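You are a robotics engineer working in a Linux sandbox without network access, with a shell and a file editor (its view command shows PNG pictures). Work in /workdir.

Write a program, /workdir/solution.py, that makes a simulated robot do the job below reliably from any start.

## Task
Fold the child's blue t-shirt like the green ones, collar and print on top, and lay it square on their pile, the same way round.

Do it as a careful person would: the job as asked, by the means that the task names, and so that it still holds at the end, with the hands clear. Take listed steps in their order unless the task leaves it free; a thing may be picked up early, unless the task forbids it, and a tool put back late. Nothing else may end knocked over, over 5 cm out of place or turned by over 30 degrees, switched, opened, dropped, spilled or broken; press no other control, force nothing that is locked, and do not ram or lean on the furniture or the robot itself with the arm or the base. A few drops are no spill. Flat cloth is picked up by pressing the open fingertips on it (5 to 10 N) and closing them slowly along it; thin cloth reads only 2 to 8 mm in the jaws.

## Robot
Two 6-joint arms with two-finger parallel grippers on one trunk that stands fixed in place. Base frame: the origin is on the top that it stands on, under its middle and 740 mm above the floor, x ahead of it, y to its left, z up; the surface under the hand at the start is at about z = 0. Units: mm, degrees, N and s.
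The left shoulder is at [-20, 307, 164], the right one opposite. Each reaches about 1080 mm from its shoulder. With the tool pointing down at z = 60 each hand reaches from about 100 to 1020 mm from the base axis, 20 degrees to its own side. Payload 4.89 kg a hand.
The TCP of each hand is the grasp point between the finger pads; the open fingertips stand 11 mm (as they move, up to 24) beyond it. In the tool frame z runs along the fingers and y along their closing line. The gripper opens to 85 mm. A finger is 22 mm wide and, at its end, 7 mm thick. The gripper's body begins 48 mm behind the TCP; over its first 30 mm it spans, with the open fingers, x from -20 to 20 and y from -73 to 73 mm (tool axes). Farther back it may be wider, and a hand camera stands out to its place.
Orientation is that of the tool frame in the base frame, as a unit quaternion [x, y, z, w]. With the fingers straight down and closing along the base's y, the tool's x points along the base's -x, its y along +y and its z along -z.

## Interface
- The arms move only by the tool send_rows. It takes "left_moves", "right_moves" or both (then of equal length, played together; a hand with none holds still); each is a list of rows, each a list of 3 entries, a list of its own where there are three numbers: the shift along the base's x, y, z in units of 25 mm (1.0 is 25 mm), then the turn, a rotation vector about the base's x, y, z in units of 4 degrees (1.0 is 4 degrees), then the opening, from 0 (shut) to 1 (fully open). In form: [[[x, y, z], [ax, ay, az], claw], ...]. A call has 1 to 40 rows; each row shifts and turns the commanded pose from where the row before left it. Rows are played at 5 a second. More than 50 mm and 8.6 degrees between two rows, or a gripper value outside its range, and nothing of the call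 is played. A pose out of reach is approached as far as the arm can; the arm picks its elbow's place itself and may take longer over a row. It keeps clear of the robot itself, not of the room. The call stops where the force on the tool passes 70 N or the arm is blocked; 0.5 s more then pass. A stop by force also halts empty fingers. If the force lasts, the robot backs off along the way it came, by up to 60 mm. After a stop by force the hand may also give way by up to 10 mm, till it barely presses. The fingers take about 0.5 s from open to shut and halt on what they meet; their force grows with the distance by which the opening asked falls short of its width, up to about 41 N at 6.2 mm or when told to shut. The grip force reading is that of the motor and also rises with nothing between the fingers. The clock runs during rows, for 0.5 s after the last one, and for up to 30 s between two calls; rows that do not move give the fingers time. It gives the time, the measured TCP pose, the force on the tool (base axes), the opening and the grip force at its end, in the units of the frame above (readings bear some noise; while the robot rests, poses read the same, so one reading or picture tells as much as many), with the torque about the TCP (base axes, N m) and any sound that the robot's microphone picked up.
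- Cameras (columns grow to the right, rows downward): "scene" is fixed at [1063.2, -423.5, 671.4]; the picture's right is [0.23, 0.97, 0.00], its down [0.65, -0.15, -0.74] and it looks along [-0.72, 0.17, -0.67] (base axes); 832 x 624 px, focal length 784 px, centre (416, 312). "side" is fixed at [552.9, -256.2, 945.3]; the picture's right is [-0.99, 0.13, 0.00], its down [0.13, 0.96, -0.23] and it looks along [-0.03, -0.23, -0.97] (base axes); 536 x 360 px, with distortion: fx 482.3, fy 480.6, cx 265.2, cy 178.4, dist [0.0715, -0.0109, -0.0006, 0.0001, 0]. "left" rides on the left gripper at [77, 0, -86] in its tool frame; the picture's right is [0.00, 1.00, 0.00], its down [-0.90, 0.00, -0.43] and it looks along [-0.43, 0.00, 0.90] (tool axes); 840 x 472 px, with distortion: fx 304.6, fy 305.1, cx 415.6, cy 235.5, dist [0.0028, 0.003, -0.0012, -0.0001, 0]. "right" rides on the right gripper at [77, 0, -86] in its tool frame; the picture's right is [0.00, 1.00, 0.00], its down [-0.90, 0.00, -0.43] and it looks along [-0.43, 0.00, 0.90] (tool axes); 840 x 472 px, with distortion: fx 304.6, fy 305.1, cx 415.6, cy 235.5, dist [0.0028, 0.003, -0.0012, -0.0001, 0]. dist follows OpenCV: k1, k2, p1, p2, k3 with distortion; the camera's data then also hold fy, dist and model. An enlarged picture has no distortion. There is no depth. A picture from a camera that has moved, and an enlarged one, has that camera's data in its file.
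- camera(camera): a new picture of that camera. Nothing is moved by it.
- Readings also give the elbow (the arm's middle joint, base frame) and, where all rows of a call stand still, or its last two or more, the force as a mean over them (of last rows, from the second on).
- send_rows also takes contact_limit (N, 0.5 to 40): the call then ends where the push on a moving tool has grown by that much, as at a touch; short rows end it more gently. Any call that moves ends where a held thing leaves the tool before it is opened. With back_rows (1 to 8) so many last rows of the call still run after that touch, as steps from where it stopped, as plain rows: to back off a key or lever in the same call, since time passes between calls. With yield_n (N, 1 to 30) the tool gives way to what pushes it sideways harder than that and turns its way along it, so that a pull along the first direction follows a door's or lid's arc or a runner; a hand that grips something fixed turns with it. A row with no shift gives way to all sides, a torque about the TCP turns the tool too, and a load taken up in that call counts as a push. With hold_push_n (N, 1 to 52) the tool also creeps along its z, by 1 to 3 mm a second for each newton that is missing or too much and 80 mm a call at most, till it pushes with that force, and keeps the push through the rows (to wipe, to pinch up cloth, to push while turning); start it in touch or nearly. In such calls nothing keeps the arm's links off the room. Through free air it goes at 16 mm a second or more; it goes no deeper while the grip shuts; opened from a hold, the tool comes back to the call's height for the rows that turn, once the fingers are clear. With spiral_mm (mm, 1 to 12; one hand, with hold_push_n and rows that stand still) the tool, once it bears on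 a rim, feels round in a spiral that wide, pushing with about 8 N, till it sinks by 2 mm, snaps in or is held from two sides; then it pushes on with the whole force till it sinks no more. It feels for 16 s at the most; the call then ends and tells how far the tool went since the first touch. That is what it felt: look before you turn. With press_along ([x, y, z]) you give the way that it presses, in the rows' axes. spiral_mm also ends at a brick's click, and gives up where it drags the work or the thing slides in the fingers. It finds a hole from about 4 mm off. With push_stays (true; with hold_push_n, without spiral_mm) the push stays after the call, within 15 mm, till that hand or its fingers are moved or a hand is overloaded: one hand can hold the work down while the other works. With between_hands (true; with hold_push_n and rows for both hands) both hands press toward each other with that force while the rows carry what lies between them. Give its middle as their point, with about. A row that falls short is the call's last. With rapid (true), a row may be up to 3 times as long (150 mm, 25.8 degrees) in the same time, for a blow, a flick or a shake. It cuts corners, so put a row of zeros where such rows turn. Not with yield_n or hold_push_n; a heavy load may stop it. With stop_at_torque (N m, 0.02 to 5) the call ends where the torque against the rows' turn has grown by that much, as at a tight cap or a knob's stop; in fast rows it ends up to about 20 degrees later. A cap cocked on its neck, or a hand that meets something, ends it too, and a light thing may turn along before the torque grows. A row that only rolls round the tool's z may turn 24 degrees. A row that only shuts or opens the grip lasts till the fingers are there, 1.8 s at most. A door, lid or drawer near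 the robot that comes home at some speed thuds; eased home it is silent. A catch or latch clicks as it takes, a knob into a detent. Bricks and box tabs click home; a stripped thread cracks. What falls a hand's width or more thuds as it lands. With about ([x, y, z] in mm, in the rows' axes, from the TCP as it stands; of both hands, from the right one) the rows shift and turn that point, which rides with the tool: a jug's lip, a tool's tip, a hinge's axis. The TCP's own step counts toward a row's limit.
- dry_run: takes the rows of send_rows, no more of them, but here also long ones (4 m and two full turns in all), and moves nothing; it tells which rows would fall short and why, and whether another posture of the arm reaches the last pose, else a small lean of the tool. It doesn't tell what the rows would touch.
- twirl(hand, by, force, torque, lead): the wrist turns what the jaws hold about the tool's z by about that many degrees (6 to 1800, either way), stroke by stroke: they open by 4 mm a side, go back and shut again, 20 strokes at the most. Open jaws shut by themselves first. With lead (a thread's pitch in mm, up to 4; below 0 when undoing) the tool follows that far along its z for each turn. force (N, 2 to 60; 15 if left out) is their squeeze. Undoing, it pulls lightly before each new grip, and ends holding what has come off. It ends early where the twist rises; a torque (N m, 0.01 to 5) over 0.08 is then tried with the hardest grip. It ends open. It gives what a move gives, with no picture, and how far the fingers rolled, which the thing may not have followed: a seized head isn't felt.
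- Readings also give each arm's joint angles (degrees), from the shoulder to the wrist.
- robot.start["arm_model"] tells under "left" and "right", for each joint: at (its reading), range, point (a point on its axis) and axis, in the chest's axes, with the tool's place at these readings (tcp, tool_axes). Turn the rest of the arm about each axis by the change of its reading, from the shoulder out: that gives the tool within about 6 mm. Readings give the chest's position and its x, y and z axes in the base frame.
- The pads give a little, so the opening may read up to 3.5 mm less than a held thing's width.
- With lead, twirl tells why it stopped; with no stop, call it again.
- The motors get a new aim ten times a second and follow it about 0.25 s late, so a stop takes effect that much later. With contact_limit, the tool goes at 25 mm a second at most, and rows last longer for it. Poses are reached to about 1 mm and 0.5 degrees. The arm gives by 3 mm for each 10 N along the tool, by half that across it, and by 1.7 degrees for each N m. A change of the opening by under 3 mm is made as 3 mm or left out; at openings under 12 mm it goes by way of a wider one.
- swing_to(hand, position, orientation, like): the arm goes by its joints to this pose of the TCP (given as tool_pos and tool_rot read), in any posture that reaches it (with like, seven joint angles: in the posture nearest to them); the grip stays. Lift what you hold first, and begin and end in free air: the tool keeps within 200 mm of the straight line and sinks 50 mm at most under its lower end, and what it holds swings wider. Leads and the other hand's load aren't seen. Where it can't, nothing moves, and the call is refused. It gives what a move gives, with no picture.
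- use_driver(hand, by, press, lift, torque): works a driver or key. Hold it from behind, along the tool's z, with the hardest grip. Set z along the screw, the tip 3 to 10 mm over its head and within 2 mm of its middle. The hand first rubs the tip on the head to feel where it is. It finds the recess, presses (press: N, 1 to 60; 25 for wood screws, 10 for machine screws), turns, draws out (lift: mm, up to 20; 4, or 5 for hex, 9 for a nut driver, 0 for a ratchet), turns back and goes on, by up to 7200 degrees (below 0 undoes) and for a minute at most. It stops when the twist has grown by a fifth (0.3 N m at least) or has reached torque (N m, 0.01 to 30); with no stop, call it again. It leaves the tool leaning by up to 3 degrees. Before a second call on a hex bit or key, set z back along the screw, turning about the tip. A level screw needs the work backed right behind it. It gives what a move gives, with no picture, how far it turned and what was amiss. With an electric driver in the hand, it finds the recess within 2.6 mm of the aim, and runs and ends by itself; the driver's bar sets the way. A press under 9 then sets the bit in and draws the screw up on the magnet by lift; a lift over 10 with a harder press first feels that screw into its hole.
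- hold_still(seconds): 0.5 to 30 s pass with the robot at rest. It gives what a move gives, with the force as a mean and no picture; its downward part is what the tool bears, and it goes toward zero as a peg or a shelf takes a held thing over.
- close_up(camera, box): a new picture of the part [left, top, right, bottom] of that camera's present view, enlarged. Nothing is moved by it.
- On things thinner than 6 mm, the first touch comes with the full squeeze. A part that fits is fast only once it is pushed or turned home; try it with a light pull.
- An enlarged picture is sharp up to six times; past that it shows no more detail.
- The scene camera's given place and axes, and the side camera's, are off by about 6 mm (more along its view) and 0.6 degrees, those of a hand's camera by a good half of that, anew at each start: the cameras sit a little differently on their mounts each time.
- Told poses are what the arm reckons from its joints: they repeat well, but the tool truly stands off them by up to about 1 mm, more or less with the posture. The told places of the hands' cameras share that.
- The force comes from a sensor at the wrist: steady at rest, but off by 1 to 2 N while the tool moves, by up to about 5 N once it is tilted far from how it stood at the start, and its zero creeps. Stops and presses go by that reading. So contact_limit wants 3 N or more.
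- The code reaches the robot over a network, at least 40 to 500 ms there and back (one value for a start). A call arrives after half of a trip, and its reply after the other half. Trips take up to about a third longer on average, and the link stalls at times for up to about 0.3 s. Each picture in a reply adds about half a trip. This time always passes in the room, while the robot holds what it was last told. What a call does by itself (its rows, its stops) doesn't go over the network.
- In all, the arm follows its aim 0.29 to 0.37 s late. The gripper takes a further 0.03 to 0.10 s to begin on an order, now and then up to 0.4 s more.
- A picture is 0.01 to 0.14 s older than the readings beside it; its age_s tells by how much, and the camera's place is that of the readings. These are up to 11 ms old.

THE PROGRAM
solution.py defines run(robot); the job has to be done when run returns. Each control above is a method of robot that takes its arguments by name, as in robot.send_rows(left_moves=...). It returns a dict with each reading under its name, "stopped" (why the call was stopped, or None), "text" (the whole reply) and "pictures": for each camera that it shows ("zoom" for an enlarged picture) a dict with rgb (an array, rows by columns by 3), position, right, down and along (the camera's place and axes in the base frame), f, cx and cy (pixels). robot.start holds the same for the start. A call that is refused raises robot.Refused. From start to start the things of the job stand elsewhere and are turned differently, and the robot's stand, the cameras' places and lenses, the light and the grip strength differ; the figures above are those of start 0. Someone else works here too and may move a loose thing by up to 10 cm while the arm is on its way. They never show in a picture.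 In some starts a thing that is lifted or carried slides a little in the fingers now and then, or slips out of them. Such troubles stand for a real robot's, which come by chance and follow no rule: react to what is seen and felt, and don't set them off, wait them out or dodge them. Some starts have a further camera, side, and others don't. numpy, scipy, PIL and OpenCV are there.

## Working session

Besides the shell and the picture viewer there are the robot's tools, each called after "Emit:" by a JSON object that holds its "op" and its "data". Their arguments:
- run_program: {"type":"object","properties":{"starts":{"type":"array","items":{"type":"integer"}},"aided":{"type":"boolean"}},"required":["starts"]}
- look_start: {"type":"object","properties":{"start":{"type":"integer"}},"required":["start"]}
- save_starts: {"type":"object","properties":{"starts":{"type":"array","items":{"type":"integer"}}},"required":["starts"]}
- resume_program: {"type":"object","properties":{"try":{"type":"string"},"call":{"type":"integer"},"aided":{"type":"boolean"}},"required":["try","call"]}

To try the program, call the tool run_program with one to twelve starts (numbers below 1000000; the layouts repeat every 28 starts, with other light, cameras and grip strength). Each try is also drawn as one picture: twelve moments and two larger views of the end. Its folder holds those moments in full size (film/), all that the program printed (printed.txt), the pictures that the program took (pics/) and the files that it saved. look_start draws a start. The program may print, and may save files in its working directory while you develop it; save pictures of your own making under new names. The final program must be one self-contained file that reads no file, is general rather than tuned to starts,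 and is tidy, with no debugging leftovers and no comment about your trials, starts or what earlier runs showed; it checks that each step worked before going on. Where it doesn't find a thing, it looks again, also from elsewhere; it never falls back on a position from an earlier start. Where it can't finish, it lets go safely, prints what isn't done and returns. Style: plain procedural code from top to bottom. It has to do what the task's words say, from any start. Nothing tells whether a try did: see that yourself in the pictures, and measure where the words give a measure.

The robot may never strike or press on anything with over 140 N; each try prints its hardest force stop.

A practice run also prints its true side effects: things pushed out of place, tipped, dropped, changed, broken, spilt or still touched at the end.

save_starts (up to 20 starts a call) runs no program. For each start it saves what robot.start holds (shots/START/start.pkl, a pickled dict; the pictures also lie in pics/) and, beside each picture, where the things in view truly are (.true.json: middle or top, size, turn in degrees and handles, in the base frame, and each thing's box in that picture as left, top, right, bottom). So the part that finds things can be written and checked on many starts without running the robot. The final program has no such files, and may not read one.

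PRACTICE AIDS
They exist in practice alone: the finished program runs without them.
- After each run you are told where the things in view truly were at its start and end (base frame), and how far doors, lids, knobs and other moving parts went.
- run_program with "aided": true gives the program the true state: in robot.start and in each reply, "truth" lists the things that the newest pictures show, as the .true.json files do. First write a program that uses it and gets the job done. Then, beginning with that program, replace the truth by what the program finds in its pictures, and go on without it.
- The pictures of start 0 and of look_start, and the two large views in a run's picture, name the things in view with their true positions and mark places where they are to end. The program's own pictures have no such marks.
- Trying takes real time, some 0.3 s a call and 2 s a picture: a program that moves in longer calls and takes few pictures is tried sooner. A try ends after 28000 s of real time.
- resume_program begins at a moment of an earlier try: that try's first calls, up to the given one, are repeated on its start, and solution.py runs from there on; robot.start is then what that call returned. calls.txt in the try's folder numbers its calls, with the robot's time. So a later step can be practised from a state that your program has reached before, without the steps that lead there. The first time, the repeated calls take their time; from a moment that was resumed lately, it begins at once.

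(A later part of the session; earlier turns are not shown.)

```bash
cd /workdir; cat src/e_steps.py
```

```text
# ---------------------------------------------------------------- the steps of the job

# The way of a hanging cloth's top edge as it is laid down: onward from its bottom edge and up, in lengths of the cloth.
LAYING = np.array([(-0.08, 1.15), (-0.08, 0.95), (0.02, 0.92), (0.14, 0.87), (0.26, 0.79), (0.38, 0.69),
                   (0.5, 0.58), (0.62, 0.46), (0.74, 0.34), (0.86, 0.22), (0.94, 0.14), (1, 0.09)])


def sleeve_plan(sleeves, site, tries):
    """Lift the shirt by its sleeves and lay it down hem first, face down."""
    tips = np.array([tip for tip, _ in sleeves])
    turn = wrap(site.angle - 90 - angle_of(tips[1] - tips[0]))
    laid = frame(place(site, 0, site.lead), site.angle)
    halfway = frame((tips.mean(0) + place(laid, 0, -75)) / 2, site.angle - turn / 2)
    jobs = []
    for side, (tip, inward) in zip((-1, 1), sleeves):
        turns = (0, -30, 30, -60, 60, 90)
        spot, _ = on_one_level([(tip + (depth + 4 * tries) * toward(inward), inward + turn)
                                for depth in (17, 23, 29) for turn in turns], 44)
        twist = wrap(site.angle + 90 * side - inward - turn) + turn
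        raised = max(PILE_HEIGHT * site.draped, ground(place(laid, side * 220, np.arange(100, 250, 20)), 40).max())
        way = [(spot, 130, UPRIGHT, 0), (place(halfway, side * 135, 0), 290, UPRIGHT, twist / 2),
               (place(laid, side * 170, -75), 365, UPRIGHT, twist)]
        descent = (-75, 365), (-60, 276), (-5, 191 + raised / 2), (155, 36 + raised), (235, 12 + raised)
        way += [(place(laid, side * 214, along), z, UPRIGHT, twist) for along, z in descent]
        jobs.append(grip(spot, inward, 44, 10, way, turns))
    return plan_grips(*jobs)


def hem_plan(hem, site, crease, tries):
    """Lift the hem till the shirt's top tips over its crease, then draw the shirt out flat.

    With no crease given, the whole shirt is lifted and laid down anew, collar first.
    """
    start = measure(site, hem.origin)[1]
    if crease is None:
        raised = PILE_HEIGHT * site.draped
        course = [(start + 120, 280), (300, 440 + raised), (407, 440 + raised), (397, 395 + raised),
                  (327, 312 + 0.7 * raised), (83, 70), (38, 35), (10, 8)]
    else:
        raised, length = under_cloth(place(site, 0, crease)), crease - start
        course = [(crease - back * length, up * length + share * raised)
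                  for back, up, share in ((0.6, 0.77, 0.5), (0.32, 0.95, 0.8), (0.21, 1.07, 0.8), (0.57, 0.85, 0.5))]
        course += [(start - 30, 120), (75, 70), (35, 35), (10, 8)]
    jobs = []
    for side in (-1, 1):
        spot = place(hem, side * (hem.width / 2 - 19), 11 + 4 * tries)
        way = [(spot, 60, UPRIGHT, 0)]
        for step, (along, z) in enumerate(course[:2] + course[1:]):
            point = place(site, side * (hem.width / 2 - (22 if step < 2 else 4)), along)
            way.append((point, z + (z < 100) * ground(point, 25), UPRIGHT, wrap(site.angle - hem.angle)))
        jobs.append(grip(spot, hem.angle, 28 + 5 * tries, 4, way))
    return plan_grips(*jobs)


def choose_site(sleeves, tries):
    """The best site to which the arms can bring these sleeves, with the plan for that."""
    sites = sorted(map(site_for, (-75, -60, -15, 0, 15, 60, 75)), key=lambda site: -site.merit)
    choices, refused = [], []
    while (sites or choices) and len(refused) < 5:
        while sites and sites[0].merit + 15 > max((merit for merit, _, _ in choices), default=-np.inf):
            plan, merit = sleeve_plan(sleeves, sites[0], tries)
            choices.append((sites[0].merit + merit, sites.pop(0), plan))
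        choices.sort(key=lambda choice: -choice[0])
        _, site, plan = choices.pop(0)
        if within_reach(plan):
            return site, plan
        refused.append((site, plan))
    return refused[0]


def open_out(seen, site):
    """Open the shirt out by its sleeves. Gives the site on which it was laid."""
    for tries in range(4):
        sleeves = site and sleeves_of_spread(seen, site) or sleeves_of_heap(seen)
        if sleeves:
            chosen, plan = choose_site(sleeves, tries)
            note("site", chosen.origin, chosen.angle, chosen.merit, chosen.draped, chosen.lead)  #D
            if pinch(plan, seen):
                now.draped = chosen.draped
                lay_out(plan)
                return chosen
        seen = look_at_shirt(seen.points.mean(0) + 50 * toward(120 * tries), 12)
    raise Unfinished("the shirt could not be taken by its sleeves")


def spread_shirt(near):
    """Get the shirt to lie flat on its face. Gives its site and the last look at it."""
    site, seen = None, look_at_shirt(near, 12)
    for _ in range(3):
        site, laid, misses = open_out(seen, site), 0, 0
        while True:
            seen = look_at_shirt(place(site, 0, 230 if laid else 290), 5)
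            if laid and lies_flat(seen, site, 6 * (laid - 1)):
                return site, seen
            hem = hem_of(seen, site)
            if hem is None or laid == 3 or misses == 4:
                break
            crease = np.percentile(measure(site, seen.points)[1], 99)
            plan, _ = hem_plan(hem, site, None if laid else crease, misses)
            if pinch(plan, seen):
                lay_out(plan)
                laid, misses = laid + 1, 0
            else:
                misses += 1
    raise Unfinished("the shirt could not be spread flat")


def flap_grip(body, side, points, half_width, tries):
    """Take the flap by the outermost of these points and lay it over the fold line."""
    outward, opening = side * body.across, 28 + 5 * tries
    points = points[outside(now.table, points) < 0]
    points = points[points @ outward > (points @ outward).max() - 20]
    choices = []
    for turn, slant in itertools.product((0, 90), (0, -25, 25)):
        direction = toward(angle_of(outward) + slant)
        choices.append((farthest(points, direction) - (10 + 4 * tries) * direction, angle_of(outward) + turn))
    spot, closing = on_one_level(choices, opening)
    across, along = measure(body, spot)
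    line = place(body, side * half_width, along)
    low, high = under_cloth(spot), under_cloth(line)
    radius = np.hypot(side * across - half_width, high - low) - 4
    end = line - (radius - 10) * outward
    landing = max(under_cloth(end), ground(end, 25)) + 16
    way = [(line + (spot - line) * np.cos(arc) if arc < np.pi / 2 else line + (line - end) * np.cos(arc),
            0.85 * radius * np.sin(arc) + np.interp(arc, [0, np.pi / 2, np.pi], [low + 4, high + 7, landing]),
            40 * arc / np.pi * outward, 0) for arc in np.radians([35, 70, 105, 140, 180])]
    return grip(spot, closing, opening, 4, way, turns=(0, -25, 25))


def fold_side(body, seen, side):
    """Fold in all that lies beyond the fold line on one side. Gives the body's axes and the last look.

    The line runs inward toward the hem, so that the hem will lie hidden under the shoulders.
    """
    for tries in range(5):
        across, along = measure(body, seen.points)
        jobs = []
        for zone, half_width in ((np.abs(along - 28) < 5, now.pile.width / 2 - 15),
                                 (along > 235, now.pile.width / 2 + 1 - 7 * now.draped)):
            beyond = (side * across[zone]).max() - half_width if zone.any() else 0
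            note("beyond", side, beyond)  #D
            if beyond > 22 + 4 * now.draped:
                jobs.append(flap_grip(body, side, seen.points[zone], half_width, tries))
        if not jobs:
            return body, seen
        plan, _ = plan_grips(*jobs)
        if not within_reach(plan):
            plan, _ = plan_grips(jobs[0])
        if pinch(plan, seen):
            finish_fold(plan, carry(plan, pace=25))
        before, seen = seen, look_at_shirt(place(body, 0, 230), 7)
        body = follow(body, before, seen, -side)
        note("body", body.origin, body.angle)  #D
    raise Unfinished("a side of the shirt could not be folded in")


def half_plan(points, body, draw, tries):
    """Lay the hem on the shoulders, so that the shirt gets the pile's length.

    To draw the shirt off the pile on the way, the hem is first lifted straight up.
    """
    line = body.length - now.pile.length - 7
    across, along = measure(body, points)
    lower = np.percentile(across[along < 60], [1, 99])
    shift = shoulders_of(points, body)[0] - lower.mean()
    jobs = []
    for side, edge in zip((-1, 1), lower):
        offset, opening = edge - side * 20, 36 + 5 * tries
        start = edge_at(points, body, offset, -1) + 17 + 3 * tries
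        spot, closing = on_one_level([(place(body, offset, start + deeper), body.angle + turn)
                                      for deeper, turn in ((0, 0), (0, 90), (10, 90), (20, 90))], opening)
        start = measure(body, spot)[1]
        end = place(body, offset + shift, 2 * line - start)
        landing = ground(end - draw * body.along, 70 if draw else 25) + 20
        way = [(spot + (end - spot) * (1 - np.cos(arc)) / 2 - draw * body.along,
                0.8 * (line - start) * np.sin(arc) + np.interp(arc, [0, np.pi], [6, landing]),
                -35 * arc / np.pi * body.along, 0) for arc in np.radians(np.arange(15, 181, 15))]
        if draw:
            way = [(spot + 10 * body.along, z, UPRIGHT, 0) for z in (60, 125, 190, 250, 205)] + way[5:]
        jobs.append(grip(spot, closing, opening, 5, way))
    return plan_grips(*jobs, fittings=5)


def draw_off_pile(plan, body, aim):
    """Lift the hem till the shoulders have slid back toward the aim, and lay it where they then are.

    The lift stops well short of the aim, since the last of the cloth would slip off the pile with a rush.
    """
    top = np.argmax(plan["left"][:, 2]) + 1
    kept = carry(plan, 1, top, 25)
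    for lifts in range(6):
        if not kept:
            return False
        points = glance(BLUE, 8 + under_cloth(GRID)).points
        error = shoulders_of(points[np.abs(measure(body, points)[0]) < 150], body) - aim
        note("drawn", error)  #D
        if error[1] < 95 or lifts == 5:
            break
        rise = min((error[1] - 78) / 3, 16)
        kept = move({hand: [changed(now.pose[hand], (0, 0, rise))] for hand in HANDS}, pace=12)
    for way in plan.values():
        way[top:, :2] += np.outer(np.linspace(0, 1, len(way) - top), place(body, *error.clip(-70, 140)) - body.origin)
        way[top:, 2] = np.maximum(way[top:, 2], ground(way[top:, :2], 25) + 20)
    for hand, rest in relaxed({hand: way[top - 1:] for hand, way in plan.items()}).items():
        plan[hand] = np.vstack([plan[hand][:top], rest[1:]])
    return carry(plan, top, pace=35)


def fold_in_half(axes, seen):
    """Fold the strip across. Gives the last look."""
    for tries in range(4):
        body = body_of(seen, axes)
        note("strip", body.origin, body.angle, body.length)  #D
        if body.length < 300:
            return seen
        draw = 170 * now.draped
        plan, _ = half_plan(seen.points, body, draw, tries)
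        if pinch(plan, seen, 2.1 * (tries < 2)):
            aim = shoulders_of(seen.points, body) - [0, draw]
            finish_fold(plan, draw_off_pile(plan, body, aim) if draw else carry(plan, pace=35))
        seen = look_at_shirt(place(axes, 0, 300 - draw), 15)
    raise Unfinished("the shirt could not be folded in half")


def packet_of(seen, collar_angle):
    """Axes in the middle of the folded shirt's fold, pointing to its collar, with its width and length.

    Slack and slope blur the length that is seen, so it is averaged with the one that was aimed at.
    """
    box = rectangle(seen.points, collar_angle)
    across, along = measure(box, seen.points)
    left, right = np.percentile(across[np.abs(along - along.min() - 40) < 20], [0.5, 99.5])
    ends = [place(box, u, edge_at(seen.points, box, u, -1)) for u in (left + 25, right - 25)]
    packet = frame(np.mean(ends, 0), angle_of(ends[1] - ends[0]) + 90)
    packet.width = right - left
    packet.length = (cloth_length(packet, 0, box.length) + now.pile.length - ROUNDED_EDGES) / 2
    note("packet", packet.origin, packet.angle, packet.width, packet.length, box.angle, box.width, area(seen.mask))  #D
    return packet


def allow_for_leans(plan, packet, goal):
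    """Shift the ways against the fingers' leans: leaning onward takes up cloth, leaning sideways swings it aside."""
    ways = np.array(list(plan.values()))
    onward = np.sin(np.radians(ways[..., 4:6] @ goal.along))
    sideways = (ways[..., 4:6] @ goal.across - ways[:, :1, 4:6] @ packet.across).mean(0)
    hanging = np.clip((ways[0, :, 2] - PILE_HEIGHT) / packet.length, 0.2, 1)
    progress = np.linspace(0, 1, ways.shape[1])
    for way, more in zip(plan.values(), onward - onward.min(0)):
        way[:, :2] -= place(goal, progress * hanging * sideways, progress * 8 * more) - goal.origin


def turnover_plan(packet, offsets, tries, laying, aside):
    """Lift the folded shirt by its fold, at these places across it, and lay it on the pile with its other side up.

    It hangs free on the way and is laid down collar first, a little away from any foot of the robot close by.
    A stage is (axes in the fold's middle, height, backward lean of the fingers, how far the collar trails).
    """
    drop, depth = packet.length - 14, 15 + 2 * tries
    sides = place(now.pile, *np.meshgrid([-now.pile.width / 2, now.pile.width / 2], np.linspace(-110, 110, 9)))
    off_feet = 0.4 * np.diff(from_feet(sides).min(0).clip(25, 48))[0]
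    collar = packet.length / 2 + 10 - 4 * now.draped - abs(off_feet)
    goal = frame(place(now.pile, aside + off_feet, collar), now.pile.angle + 180)
    turn = wrap(goal.angle - packet.angle)
    stages = [(frame(place(packet, 0, along), packet.angle), z + under_cloth(place(packet, 0, along)), 0, 0)
              for along, z in ((18, 30), (26, 60), (45, 105), (70, 150), (95, 195))]
    for share in np.linspace(0, 1, 16):
        middle = (1 - share) * place(packet, 0, 130) + share * place(goal, 0, LAYING[0, 0] * drop)
        stages.append((frame(middle, packet.angle + share * turn), PILE_HEIGHT + drop + 42, 12 * share, 0))
    for along, z in drop * laying:
        axes = frame(place(goal, 0, along), packet.angle + turn)
        stages.append((axes, PILE_HEIGHT + z, 15 + 35 * along / drop, max(along, 0)))
    edges = np.array([[[np.r_[place(axes, side * packet.width / 2, along), height] for side in (-1, 1)]
                       for along, height in ((0, z), (-trail, PILE_HEIGHT))]
                      for axes, z, _, trail in stages[:1] + stages])
    jobs = []
    for offset in offsets:
        way = [(place(axes, offset, 0), z, -lean * axes.along, axes.angle - packet.angle)
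               for axes, z, lean, _ in stages]
        jobs.append(grip(place(packet, offset, depth), packet.angle, 2 * depth + 10, 10, way,
                         cloth=(edges[:, 0], edges[:, 1], np.full(2, 8.0))))
    plan, merit = plan_grips(*jobs)
    allow_for_leans(plan, packet, goal)
    return plan, merit


def follow_pile(plan, first):
    """If the pile is seen to have moved, move the rest of the plan with it."""
    old, new = now.pile, pile_of(glance(GREEN, PILE_TOP))
    note("pile now", new and (new.origin, new.angle, new.width, new.length))  #D
    whole = new and abs(new.width - old.width) + abs(new.length - old.length) < 25
    if whole and np.linalg.norm(new.origin - old.origin) > 28:
        for way in plan.values():
            way[first:, :2] = place(new, *measure(old, way[first:, :2]))
            way[first:, 3] += wrap(new.angle - old.angle)
        now.pile = new


def look_on_pile():
    return look(BLUE, now.pile.origin, PILE_HEIGHT + 14)


def choose_turnover(packet, tries):
    """The plan in which both hands go as far as they can, and the shifts with which one hand lays the rest.

    Drawn by one corner, the shirt would turn; so it is begun a little aside and drawn on a slant.
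    """
    corners = np.array([-1, 1]) * (packet.width / 2 - 26)
    far_edge = place(now.pile, 0, -now.pile.length / 2)
    last = min(HANDS, key=lambda hand: abs(np.linalg.norm(far_edge - base_of(hand)) - 550))
    for together, aside in ((12, 0), (10, 10), (8, 15), (7, 17)):
        aside *= -SIDE[last] * np.sign(now.pile.across[1])
        plan, merit = turnover_plan(packet, corners, tries, LAYING[:together], aside)
        if merit > -12 and within_reach(plan):
            rest = (packet.length - 14) * (LAYING[together:] - LAYING[together - 1])
            shifts = [np.r_[-along * (aside / rest[-1, 0] * now.pile.across + now.pile.along), z] for along, z in rest]
            return plan, {last: shifts} if shifts else {}
    return turnover_plan(packet, [0], tries, LAYING, 0)[0], {}


def finish_laying(plan, rest):
    """Let go with each hand that is done, and lay the rest with the one that is not."""
    release([hand for hand in plan if hand not in rest])
    if rest:
        move({hand: [changed(now.pose[hand], shift) for shift in shifts] for hand, shifts in rest.items()}, pace=25)
        release(rest)


def lay_on_pile(axes, seen):
    """Bring the folded shirt onto the pile. Gives its width."""
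    for tries in range(4):
        packet = packet_of(seen, axes.angle)
        plan, rest = choose_turnover(packet, tries)
        note("rest", [(hand, len(shifts)) for hand, shifts in rest.items()])  #D
        if pinch(plan, seen, 2.6 * (tries < 3)):
            heights = next(iter(plan.values()))[:, 2]
            descent = np.flatnonzero(heights == heights.max())[-1] + 1
            if carry(plan, 1, descent, 25):
                follow_pile(plan, descent)
                if not carry(plan, descent, pace=25):
                    put_down(plan, backward=False)
                finish_laying(plan, rest)
                return packet.width
            finish_fold(plan, False)
        seen = look_at_shirt(seen.points.mean(0), 15)
    raise Unfinished("the folded shirt could not be picked up")


def pulls_to_square(seen, width):
    """For each corner of the shirt on the pile: its edge, the way outward, and the pull that it is seen to need."""
    across, along = measure(now.pile, GRID[seen.mask | (seen.view == UNSEEN) & (outside(now.pile, GRID) < -5)])
    middle = (along.max() + along.min()) / 2
    pulls = []
    for side, end in itertools.product((-1, 1), (-1, 1)):
        level = middle + (60 if end > 0 else -80)
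        edge = (side * across[np.abs(along - level) < 8]).max(initial=-width)
        outward = side * now.pile.across
        pull = max(width / 2 - edge, 0) * outward + end * max(-end * middle, 0) * now.pile.along
        pulls.append((place(now.pile, side * edge, level), outward, pull))
    note("pulls", [np.linalg.norm(pull) for _, _, pull in pulls], middle)  #D
    return pulls


def square_up(width):
    """Draw out each corner of the shirt that lies short of the pile's. Gives the last look."""
    seen = look_on_pile()
    for tries in range(4):
        edge, outward, pull = max(pulls_to_square(seen, width), key=lambda entry: np.linalg.norm(entry[2]))
        if not 20 + tries < np.linalg.norm(pull) < 130:
            break
        spot = edge - 10 * outward
        way = [(spot + 0.1 * pull, PILE_HEIGHT + 16, -10 * outward, 0),
               (spot + pull + 2 * outward, PILE_HEIGHT + 16, -40 * outward, 0)]
        plan, _ = plan_grips(grip(spot, angle_of(outward), 28, 12, way, turns=(0, -25, 25, 90)))
        if pinch(plan, seen):
            carry(plan, pace=15)
            release(plan)
        seen = look_on_pile()
    return seen


def check_result(seen):
    across, along = measure(now.pile, seen.points)
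    beyond = np.r_[np.array([across.max(), -across.min()]) - now.pile.width / 2,
                   np.array([along.max(), -along.min()]) - now.pile.length / 2]
    note("beyond the pile", beyond, area(seen.mask), len(seen.print))  #D
    if len(seen.print) < 100 or measure(now.pile, seen.print)[1].mean() > 30:
        raise Unfinished("the shirt does not lie with its print on top as the green ones do")
    if np.abs(beyond).max() > 22:
        raise Unfinished("the shirt does not lie square on the pile")


def find_things():
    """Find the table and the pile. Gives the rough place of the blue shirt."""
    for height in (430, 360, 480):
        view = survey(0.0, height)
        now.table = fit_table(view)
        note("table", now.table.origin, now.table.angle, now.table.width, now.table.length)  #D
        pile, shirt = garment(view, GREEN), garment(view, BLUE)
        if min(area(pile), area(shirt)) > 3000:
            now.pile = look_at_pile(GRID[pile].mean(0))
            return GRID[shirt].mean(0)
    raise Unfinished("the blue shirt and the pile are not both to be seen")


def run(robot):
    robot = logged(robot)  #D
    now.robot, now.reply, now.pile, now.draped = robot, robot.start, None, False
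    now.pose = {hand: read_pose(hand, OPEN) for hand in HANDS}
    try:
        site, seen = spread_shirt(find_things())
        body, seen = fold_side(body_of(seen, site), seen, -1)
        body, seen = fold_side(body, seen, 1)
        seen = fold_in_half(body, seen)
        width = lay_on_pile(body, seen)
        check_result(square_up(min(width + 4, now.pile.width)))
    except (Unfinished, robot.Refused) as reason:
        print("Not done: %s." % reason)
    except (ValueError, IndexError):
        print("Not done: the shirt has come to lie in a shape that cannot be measured.")
    let_go()
```

```bash
cd /workdir; cat src/d_hold.py; sed -n 1,336p src/a_arm.py
```

```text
# ---------------------------------------------------------------- holding cloth

UPRIGHT = (0, 0)


def off_edge(spot, closing, opening):
    """Zero where no fingertip comes near an edge of the pile, and less the nearer one does."""
    reach = opening / 2 + 7
    distance = outside(now.pile, place(frame(spot, closing), *np.meshgrid([-11, 11], [-reach, 0, reach])))
    return min(max(distance.min() - 10, -distance.max() - 2), 0)


def on_one_level(choices, opening):
    """The first of these (spot, closing angle) pairs at which no fingertip is near an edge of the pile."""
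    return max(choices, key=lambda choice: off_edge(*choice, opening))


def grip(spot, closing, opening, thickness, way, turns=(0,), cloth=None):
    """A pinch and the way to carry it.

    The jaws close along the angle 'closing', or turned from it by one of 'turns'.
    A waypoint is (place, height, lean, turn of the wrist since the pinch).
    """
    margins = np.array([off_edge(spot, closing + turn, opening) for turn in turns])
    turns = np.array(turns)[margins > margins.max() - 2]
    fingers = spot + toward(closing + np.r_[turns, turns + 180]) * opening / 2
    height = max(ground(fingers, 10).max(), under_cloth(spot)) + thickness
    poses = [np.r_[spot, height, 0, UPRIGHT, opening]]
    poses += [np.r_[point, z, turn, lean, 0] for point, z, lean, turn in way]
    return SimpleNamespace(way=np.array(poses), closing=closing, turns=turns, cloth=cloth)


def ways_for(hand, job):
    """The few best ways for this hand to carry out a grip: their costs, the eased ways and the plain ones."""
    found = []
    for turn, flip in itertools.product(job.turns, (90, -90)):
        plain = job.way.copy()
        plain[:, 3] += job.closing + turn + flip
        roll = arm_shape(hand, plain)[2]
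        plain[:, 3] -= 360 * SIDE[hand] * np.round((roll.max() + roll.min()) / 720)
        way, leans = eased(hand, plain, job.closing + turn + 90, job.cloth)
        cost = 0.15 * abs(turn) + 0.15 * leans[0] + 0.15 * np.mean(leans)
        found.append((min(arm_room(hand, way).min(), 14) - cost, cost, way, plain))
    return [entry[1:] for entry in sorted(found, key=lambda entry: -entry[0])[:4]]


def relaxed(plan):
    """A plan for two hands, with as little lean and twist added as gives both arms room at every waypoint."""
    plain = np.array([sample(plan, 80)[hand] for hand in HANDS])
    plain[:, 1:, 6] = 0
    count, sideways = plain.shape[1], toward(plain[:, 0, 3])
    added, chance = np.zeros((2, count, 3)), np.random.default_rng(0)
    for step in np.geomspace(12, 1, 60):
        tries = added + step * chance.normal(size=(12, 2, 1, 3)) * (chance.random((12, 2, 1, 3)) < 0.6)
        tries[0] = added
        tries[:, :, 0, 0] = 0
        tries[:, :, 0, 1:] = sideways * (tries[:, :, 0, 1:] * sideways).sum(-1, keepdims=True)
        poses = plain + np.pad(tries, ((0, 0), (0, 0), (0, 0), (3, 1)))
        room = rooms(dict(zip(HANDS, poses.swapaxes(0, 1).reshape(2, -1, 7)))).reshape(3, -1, count)
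        kinks = tries - ndimage.uniform_filter1d(added, 3, axis=1, mode="nearest")
        cost = (np.minimum(room - 18, 0) ** 2).sum(0) + (0.01 * tries ** 2 + 0.4 * kinks ** 2).sum((1, 3))
        added = tries[cost.argmin(0), :, np.arange(count)].swapaxes(0, 1)
    return dict(zip(HANDS, plain + np.pad(added, ((0, 0), (0, 0), (3, 1)))))


def merit_of(plan, cost):
    count = len(next(iter(plan.values())))
    poses = sample({hand: plan[hand] if hand in plan else [parked(hand)] * count for hand in HANDS}, 20)
    least, crossed = rooms(poses).min(), (poses["right"] - poses["left"])[:, 1].max()
    return min(least, 14) + 0.05 * min(least, 80) + 2 * min(least, 0) - 0.2 * max(crossed - 150, 0) - cost


def plan_grips(*jobs, fittings=2):
    """Share one or two grips out to the hands. Gives each hand's way, and the plan's merit.

    Where two arms are short of room, their leans are fitted to each other in so many of the best plans.
    """
    plans, to_fit = [], []
    for hands in itertools.permutations(HANDS, len(jobs)):
        found = []
        for choice in itertools.product(*[ways_for(hand, job) for hand, job in zip(hands, jobs)]):
            costs, ways, plain = zip(*choice)
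            plan = dict(zip(hands, ways))
            found.append((merit_of(plan, sum(costs)), plan, sum(costs), dict(zip(hands, plain))))
        found.sort(key=lambda entry: -entry[0])
        plans.append(found[0][:2])
        to_fit += found[:fittings * (len(jobs) - 1)]
    for _, _, cost, plain in sorted(to_fit, key=lambda entry: -entry[0]):
        if max(merit for merit, _ in plans) < 10 - cost:
            fitted = relaxed(plain)
            leans = np.linalg.norm([fitted[hand][[0, -1], 4:6] - plain[hand][[0, -1], 4:6] for hand in HANDS], axis=-1)
            plans.append((merit_of(fitted, max(cost, leans.sum(0) @ [0.3, 0.1])), fitted))
    merit, plan = max(plans, key=lambda entry: entry[0])
    note("plan", merit, *[(hand, way[0], way[-1]) for hand, way in plan.items()])  #D
    return plan, merit


def still_there(plan, seen):
    """Whether the hands' cameras, close above their spots, see the shirt where it was seen before."""
    for hand, way in plan.items():
        view = top_view(hand, seen.height)
        near = (np.linalg.norm(GRID - way[0][:2], axis=-1) < 90) & (view != UNSEEN) & (seen.view != UNSEEN)
        bare = shrunk((view == TABLE) | (view == GREEN), 2)
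        wrong = near & (bare & shrunk(seen.mask, 7) | (view == BLUE) & ~grown(seen.mask, 11))
        note("still", hand, area(wrong), area(near))  #D
        if area(wrong) > 900 and np.linalg.norm(way[0][4:6]) < 30:
            return False
    return True


def along_fingers(pose, distance):
    return rotation(pose[None]).apply([0, 0, distance])[0]


def touching(pose):
    """The pose at which the open fingertips touch where the shut ones would."""
    corner = 11 * np.sin(np.radians(np.linalg.norm(pose[4:6])))
    return changed(pose, along_fingers(pose, FINGERTIP - finger_reach(pose[6])) + [0, 0, corner])


def hover(plan):
    return travel({hand: changed(touching(way[0]), (0, 0, 70)) for hand, way in plan.items()})


def within_reach(plan):
    return hover(plan) and in_reach(plan)


def pinch(plan, seen, thickness=0.0):
    """Press the open fingertips on the cloth and close them. Tells whether every hand has so much cloth."""
    if not hover(plan) or not still_there(plan, seen):
        return False
    in_reach(plan)  #D
    spots = {hand: touching(way[0]) for hand, way in plan.items()}
    move({hand: [spot] for hand, spot in spots.items()}, pace=25)
    for rows in (3, 4, 6, 8, 12):
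        move({hand: [now.pose[hand]] * rows for hand in plan}, hold_push_n=7, press_along=[0, 0, -1])
        if min(now.reply[hand + "_ft_force"][2] for hand in plan) > 5:
            break
    opening = max(spot[6] for spot in spots.values())
    steps = [share * opening for share in (0.7, 0.45) if share * opening > 13] + [0]
    pressed = {hand: now.pose[hand] for hand in plan}
    move({hand: [changed(pose, along_fingers(pose, finger_reach(opening) - finger_reach(step)), step) for step in steps]
          for hand, pose in pressed.items()})
    if all(holds(hand) and now.reply[hand + "_width"] > thickness for hand in plan):
        return True
    release(plan, opening)
    return False


def release(hands, opening=24):
    """Open the jaws and draw the fingers out of the cloth."""
    ways = {}
    for hand in hands:
        opened = changed(now.pose[hand], opening=opening)
        back = along_fingers(opened, -30)
        ways[hand] = [opened, *eased(hand, [changed(opened, back + [0, 0, rise]) for rise in (8, 60)])[0]]
    move(ways)


def carry(plan, first=1, last=None, pace=45.0):
    """Follow a stretch of the plan. Tells whether the hands have come near its end with their cloth."""
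    ways = {hand: way[first:last] for hand, way in plan.items()}
    move(ways, pace)
    return all(holds(hand) and np.linalg.norm((now.pose[hand] - way[-1])[:3]) < 35 for hand, way in ways.items())


def put_down(plan, backward):
    """After a mishap, lower what is still held along the rest of its way, or back along the way it came."""
    at = np.argmin(sum(np.linalg.norm(way[:, :3] - now.pose[hand][:3], axis=1) for hand, way in plan.items()))
    ways = {hand: way[max(at - 1, 0)::-1] if backward else way[min(at + 1, len(way) - 1):]
            for hand, way in plan.items()}
    move({hand: [changed(pose, (0, 0, 4), 0) for pose in way] for hand, way in ways.items()})


def stretch(plan, at):
    """Draw the hands apart, by way of waypoint 'at', till the cloth is taut; they then stay as far apart."""
    middle = np.mean([now.pose[hand][:2] for hand in HANDS], 0)
    outward = {hand: np.r_[unit(now.pose[hand][:2] - middle), 0] for hand in HANDS}
    move({hand: [way[at], changed(way[at], 22 * outward[hand])] for hand, way in plan.items()},
         pace=10, contact_limit=3)
    for hand, way in plan.items():
        way[at:, :3] += outward[hand] * ((now.pose[hand][:3] - way[at, :3]) @ outward[hand] - 4)
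    return all(holds(hand) for hand in HANDS)


def lay_out(plan):
    """Lift, stretch and lay down what both hands hold. Tells whether they kept hold of it."""
    apart = np.linalg.norm((plan["left"] - plan["right"])[:, :2], axis=1)
    taut_at = np.flatnonzero(np.abs(apart - apart[-1]) > 1)[-1] + 1
    kept = carry(plan, 1, taut_at) and stretch(plan, taut_at) and carry(plan, taut_at + 1, pace=40)
    if not kept:
        put_down(plan, backward=False)
    release(plan, 36)
    return kept


def finish_fold(plan, kept):
    """Let go at the end of a fold, or take the fold back first if a hand has lost its cloth."""
    if not kept:
        put_down(plan, backward=True)
    release(plan)


def let_go():
    """Set down whatever the hands still hold, and take them clear."""
    holding = {hand: now.pose[hand] for hand in HANDS if holds(hand)}
    if holding:
        sink = min(pose[2] - ground(pose[:2], 60) - 30 for pose in holding.values())
        move({hand: [changed(pose, (0, 0, -max(sink, 0)))] for hand, pose in holding.items()})
        release(holding, 40)
    travel({})

"""Fold the blue t-shirt and lay it square on the pile of green ones.

The shirt is opened out by its sleeves and drawn flat, face down, by its hem. Its
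sides are folded in, its hem is laid on its shoulders, and it is then lifted by
the fold and laid on the pile face up. Every step is followed by a look at the result.

Lengths are in mm and angles in degrees. A pose of a hand is the array
[x, y, z, yaw, lean x, lean y, opening]: x, y, z is where its shut fingertips are,
and the lean is how far the fingers point away from straight down, and whither.
"""
import itertools
import re
from types import SimpleNamespace

import cv2
import numpy as np
from scipy import ndimage
from scipy.spatial.transform import Rotation

HANDS = ("left", "right")
SIDE = {"left": 1, "right": -1}
SHOULDER = np.array([60.0, 420.0, 164.0])
MAST = (np.array([[0, 0, 0], [-10, 0, 60.0]]), np.array([[0, 0, 60], [-120, 0, 1000.0]]),
        np.array([45.0, 20.0]))
FEET = (((0, 0), 45), ((60, 420), 78), ((60, -420), 78))
FINGERTIP = 24.0
OPEN = 85.0
TRAVEL_HEIGHT = 140.0

now = SimpleNamespace(robot=None, reply=None, pose={}, table=None, pile=None, draped=False)


class Unfinished(Exception):
    """The job cannot be carried further; the text says what is not done."""


# ---------------------------------------------------------------- plane geometry

def unit(vector):
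    return vector / (np.linalg.norm(vector, axis=-1, keepdims=True) + 1e-9)


def toward(angle):
    return np.stack([np.cos(np.radians(angle)), np.sin(np.radians(angle))], -1)


def angle_of(vector):
    return np.degrees(np.arctan2(vector[..., 1], vector[..., 0]))


def wrap(angle):
    return (angle + 180) % 360 - 180


def frame(origin, angle):
    """Flat axes: 'along' points at the angle and 'across' to the right of it."""
    return SimpleNamespace(origin=np.array(origin, float), angle=float(angle),
                           along=toward(angle), across=toward(angle - 90))


def place(axes, across, along):
    return axes.origin + np.multiply.outer(across, axes.across) + np.multiply.outer(along, axes.along)


def measure(axes, points):
    return (points - axes.origin) @ axes.across, (points - axes.origin) @ axes.along


def outside(box, points):
    """How far the points lie outside a rectangle (below zero inside it)."""
    across, along = measure(box, points)
    return np.maximum(np.abs(across) - box.width / 2, np.abs(along) - box.length / 2)


def from_feet(points):
    """How far the points lie from the nearest foot of the robot."""
    return np.min([np.linalg.norm(points - foot, axis=-1) - radius for foot, radius in FEET], 0)


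# ---------------------------------------------------------------- model of the arms

def rotation(poses):
    lean = np.stack([poses[:, 5], -poses[:, 4], np.zeros(len(poses))], -1)
    return (Rotation.from_rotvec(lean, degrees=True)
            * Rotation.from_euler("z", poses[:, 3:4], degrees=True) * Rotation.from_quat([0, 1, 0, 0]))


def arm_shape(hand, poses):
    """The links as capsules (starts, ends, radii), the slack to the joints' ends, and the wrist's roll."""
    mirror = np.array([1, SIDE[hand], 1])
    up = np.array([0, 0, 1.0])
    x, y, z = np.moveaxis(rotation(poses).as_matrix(), 2, 0) * mirror
    tip = poses[:, :3] * mirror
    wrist = tip - 266 * z
    radius = np.linalg.norm((wrist - SHOULDER)[:, :2], axis=1)
    heading = angle_of(wrist - SHOULDER) + np.degrees(np.arcsin(134 / np.maximum(radius, 134)))
    ahead = np.pad(toward(heading), ((0, 0), (0, 1)))
    inward = np.cross(ahead, up)
    link = unit(np.cross(inward, z))
    forearm = wrist - 100 * link - 134 * inward
    out, rise = ((forearm - SHOULDER) * ahead).sum(1), forearm[:, 2] - SHOULDER[2]
    span = np.hypot(out, rise)
    slope = np.arctan2(rise, out) + np.arccos(np.clip((425 ** 2 + span ** 2 - 392 ** 2) / (850 * span), -1, 1))
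    root = np.broadcast_to(SHOULDER, tip.shape)
    elbow = root + 425 * (ahead * np.cos(slope)[:, None] + up * np.sin(slope)[:, None])
    nominal = SIDE[hand] * poses[:, 3] - heading
    roll = np.degrees(np.arctan2((np.cross(link, x) * z).sum(1), -(link * x).sum(1)))
    roll = nominal + wrap(roll - nominal)
    slack = np.min([803 - span, span - 130, radius - 160, 2 * (171 - np.abs(roll))], 0)
    jaws = poses[:, 6:7] / 2
    links = [(root - 164 * up, root + 20 * up, 65),
             (root + 38 * inward, root + 158 * inward, 60),
             (root + 138 * inward, elbow + 138 * inward, 50),
             (elbow + 27 * inward, elbow + 147 * inward, 55),
             (elbow + 7 * inward, forearm + 7 * inward, 38),
             (forearm - 13 * inward, forearm + 127 * inward, 40),
             (wrist - 120 * link, wrist, 40),
             (wrist - 20 * z, tip - 124 * z, 42),
             (tip - 89 * z - (jaws + 18) * y, tip - 89 * z + (jaws + 18) * y, 20),
             (tip - 19 * z - jaws * y, tip - 19 * z + jaws * y, 13),
             (tip - 116 * z + 80 * x, tip - 134 * z + 60 * x, 22)]
    starts, ends, radii = zip(*links)
    return (np.stack(starts, 1) * mirror, np.stack(ends, 1) * mirror, np.array(radii, float)), slack, roll


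def base_of(hand):
    return SHOULDER[:2] * [1, SIDE[hand]]


def shoulder_end(hand, pose):
    """The place over which the arm's shoulder, low above the table, juts out from its base."""
    (_, ends, _), _, _ = arm_shape(hand, pose[None])
    return ends[0, 1, :2]


def part(capsules, which):
    return capsules[0][..., which, :], capsules[1][..., which, :], capsules[2][which]


def gap(one, other):
    """The least distance between two sets of capsules, pose by pose."""
    u = (one[1] - one[0])[..., :, None, :]
    v = (other[1] - other[0])[..., None, :, :]
    w = one[0][..., :, None, :] - other[0][..., None, :, :]
    uu, uv, vv, uw, vw = [(a * b).sum(-1) + 1e-6 for a, b in ((u, u), (u, v), (v, v), (u, w), (v, w))]
    s = np.clip((uv * vw - vv * uw) / (uu * vv - uv * uv + 1e-6), 0, 1)
    t = np.clip((uv * s + vw) / vv, 0, 1)
    s = np.clip((uv * t - uw) / uu, 0, 1)
    apart = np.linalg.norm(w + u * s[..., None] - v * t[..., None], axis=-1)
    return (apart - one[2][:, None] - other[2]).min((-1, -2))


def padded(links):
    """The links with the margins that the robot keeps round them."""
    return links[0], links[1], links[2] + np.where(np.arange(len(links[2])) < 3, 26, 8)


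def arm_room(hand, poses):
    """How much room an arm has at each pose, to its joints' ends, to itself and to the mast."""
    links, slack, _ = arm_shape(hand, poses)
    return np.min([slack, gap(part(padded(links), slice(5, None)), part(padded(links), slice(3))),
                   gap(part(links, slice(2, None)), MAST) - 15], 0)


def rooms(poses):
    """The room between the arms and that of each arm, pose by pose."""
    between = gap(*[padded(arm_shape(hand, poses[hand])[0]) for hand in HANDS])
    return np.array([between, *[arm_room(hand, poses[hand]) for hand in HANDS]])


def eased(hand, poses, first_toward=None, cloth=None):
    """The poses with the least and steadiest added lean that gives the arm room, and the amounts added.

    The first pose may be held to lean only toward a given angle, or away from it.
    The arm's shoulder is kept off the cloth, where that is given as capsules for each pose.
    """
    angles = np.arange(0, 360, 30) + (first_toward or 0)
    leans = np.vstack([[0, 0]] + [amount * toward(angles) for amount in range(4, 53, 4)])
    added = np.linalg.norm(leans, axis=1)
    tries = np.array(poses, float)[:, None] + np.pad(leans, ((0, 0), (4, 1)))
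    room = arm_room(hand, tries.reshape(-1, 7))
    if cloth:
        cloth = np.repeat(cloth[0], len(leans), 0), np.repeat(cloth[1], len(leans), 0), cloth[2]
        room = np.minimum(room, gap(part(arm_shape(hand, tries.reshape(-1, 7))[0], slice(3)), cloth))
    cost = 0.3 * added - np.minimum(room, 14).reshape(len(tries), -1)
    if first_toward is not None:
        cost[0, np.abs(leans @ toward(first_toward + 90)) > 1] = np.inf
    jumps = 0.02 * ((leans[:, None] - leans) ** 2).sum(-1)
    for step in range(1, len(tries)):
        cost[step] += (cost[step - 1] + jumps).min(1)
    picks = [np.argmin(cost[-1])]
    for earlier in cost[-2::-1]:
        picks.insert(0, np.argmin(earlier + jumps[picks[0]]))
    return tries[np.arange(len(tries)), picks], added[picks]


# ---------------------------------------------------------------- moving

def finger_reach(opening):
    """How far the fingertips stand beyond the TCP at this opening."""
    return FINGERTIP - 57 + np.sqrt(57 ** 2 - max(opening / 2 - 6, 0) ** 2)


def read_pose(hand, opening):
    """The commanded pose, from the reading and from what the arm has given to the force."""
    turn = Rotation.from_quat(now.reply[hand + "_tool_rot"])
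    force = np.array(now.reply[hand + "_ft_force"])
    give = force * [0.2, 0.2, 0.3] if np.linalg.norm(force) > 3 else 0
    fingers = turn.apply([0, 0, 1.0])
    lean = unit(fingers[:2]) * np.degrees(np.arccos(np.clip(-fingers[2], -1, 1)))
    upright = Rotation.from_rotvec([-lean[1], lean[0], 0], degrees=True) * turn
    pose = np.r_[now.reply[hand + "_tool_pos"] - np.asarray(give) + FINGERTIP * fingers,
                 angle_of(upright.apply([-1.0, 0, 0])), lean, opening]
    pose[3] -= 360 * SIDE[hand] * np.round(arm_shape(hand, pose[None])[2][0] / 360)
    return pose


def sample(ways, pace=45.0):
    """Rows' poses along ways of equally many waypoints, both hands keeping step."""
    rows = {hand: [way[0]] for hand, way in ways.items()}
    for leg in range(1, len(next(iter(ways.values())))):
        steps = np.array([way[leg] - way[leg - 1] for way in ways.values()])
        count = int(np.ceil(max(np.linalg.norm(steps[:, :3], axis=1).max() / pace,
                                np.linalg.norm(steps[:, 3:6], axis=1).max() / 7.8, 1)))
        for hand, way in ways.items():
            rows[hand].extend(np.linspace(way[leg - 1], way[leg], count + 1)[1:])
    return {hand: np.array(poses) for hand, poses in rows.items()}


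def rows_for(ways):
    """The rows that take the hands from where they are through these poses."""
    rows = {}
    for hand, poses in ways.items():
        poses = np.vstack([now.pose[hand], poses])
        turns = rotation(poses)
        shifts = np.diff(poses[:, :3] - turns.apply([0, 0, FINGERTIP]), axis=0) / 25
        twists = (turns[1:] * turns[:-1].inv()).as_rotvec(degrees=True) / 4
        rows[hand + "_moves"] = [[shift.tolist(), twist.tolist(), float(np.clip(opening / OPEN, 0, 1))]
                                 for shift, twist, opening in zip(shifts, twists, poses[1:, 6])]
    return rows


def in_reach(ways):
    """Whether the robot itself finds these waypoints in reach, going on from where the hands are."""
    poses = sample(ways, 20)
    picks = np.linspace(0, len(next(iter(poses.values()))) - 1, 40).astype(int)
    text = now.robot.dry_run(**rows_for({hand: poses[hand][picks] for hand in ways}))["text"]
    note("dry", text[:300])  #D
    return "fall short" not in text


def holds(hand):
    return now.pose[hand][6] == 0 and now.reply[hand + "_width"] > 0.8


def move(ways, pace=45.0, **options):
    """Move the hands through these waypoints. Tells whether they got there with what they held."""
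    held = [hand for hand in ways if holds(hand) and ways[hand][-1][6] == 0]
    ahead = sample({hand: [now.pose[hand], *way] for hand, way in ways.items()}, pace)
    ahead = {hand: poses[1:] for hand, poses in ahead.items()}
    for _ in range(12):
        now.reply = now.robot.send_rows(**rows_for({hand: poses[:40] for hand, poses in ahead.items()}), **options)
        stopped, arrived = now.reply["stopped"], True
        for hand, poses in ahead.items():
            aim = poses[:40][-1]
            reached = read_pose(hand, aim[6])
            short = np.linalg.norm(reached[:3] - aim[:3]) > 12
            now.pose[hand] = reached if stopped or short or "hold_push_n" in options else aim
            arrived &= not short or "hold_push_n" in options
        if not all(holds(hand) for hand in held):
            return False
        if stopped and "left the tool" in stopped:
            row = re.search(r"row (\d+)", stopped)
            done = int(row.group(1)) if row else 1
            ahead = {hand: [now.pose[hand], *poses[min(done, len(poses) - 1):]] for hand, poses in ahead.items()}
            ahead = {hand: poses[1:] for hand, poses in sample(ahead, pace + 1).items()}
        elif stopped or not arrived:
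            return False
        else:
            ahead = {hand: poses[40:] for hand, poses in ahead.items()}
            if not len(next(iter(ahead.values()))):
                return True
    return False


def changed(pose, shift=(0, 0, 0), opening=None):
    return np.r_[pose[:3] + shift, pose[3:6], pose[6] if opening is None else opening]


def swing(hand, start, goal, count):
    """Waypoints from pose to pose that go round the arm's own base, above the things on the table."""
    base = base_of(hand)
    ends = np.array([start, goal])
    ends[:, 2] = np.maximum(ends[:, 2], TRAVEL_HEIGHT)
    ends[:, :2] = [[np.linalg.norm(end - base), angle_of(end - base)] for end in ends[:, :2]]
    way = np.linspace(ends[0], ends[1], count)
    way[:, :2] = base + way[:, :1] * toward(way[:, 1])
    return [start, *way, goal]


def parked(hand):
    """Where an idle hand waits: ahead of its base, or so far aside that its shoulder is clear of the pile."""
    for bearing, reach, height in ((8 * SIDE[hand], 345, 300), (100 * SIDE[hand], 470, 420)):
        pose = np.r_[base_of(hand) + reach * toward(bearing), height, bearing, 0, 0, OPEN]
        if now.pile is None or outside(now.pile, shoulder_end(hand, pose)) > 90:
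            break
    return pose


def travel(goals):
    """Bring the empty hands to these poses by a way that has room; a hand with no goal is parked."""
    park = {hand: parked(hand) for hand in HANDS}
    goals = {**park, **goals}
    left, right = [{hand: goals[hand]} for hand in HANDS]
    park_left, park_right = [{hand: park[hand]} for hand in HANDS]
    routes = ([goals], [left, right], [right, left], [park_left, right, left], [park_right, left, right],
              [park, goals], [park_left, park_right, goals], [park_right, park_left, goals])
    for _ in range(3):
        best = None
        for number, route in enumerate(routes):
            ways = {hand: [now.pose[hand]] for hand in HANDS}
            for leg in route:
                count = 2 + int(max(np.linalg.norm(leg[hand][:3] - ways[hand][-1][:3]) for hand in leg) / 130)
                for hand, way in ways.items():
                    way += swing(hand, way[-1], leg[hand], count)[1:] if hand in leg else [way[-1]] * (count + 1)
            score = min(rooms(sample(ways)).min(), 20) - 0.5 * number
            if best is None or score > best[0]:
                best = score, ways
        moving = [i for i in range(1, len(best[1]["left"]))
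                  if any(np.abs(way[i] - way[i - 1]).max() > 0.5 for way in best[1].values())]
        if not moving or move({hand: [way[i] for i in moving] for hand, way in best[1].items()}):
            return True
        move({hand: [changed(now.pose[hand], (0, 25 * SIDE[hand], 25))] for hand in HANDS})
    return False
```

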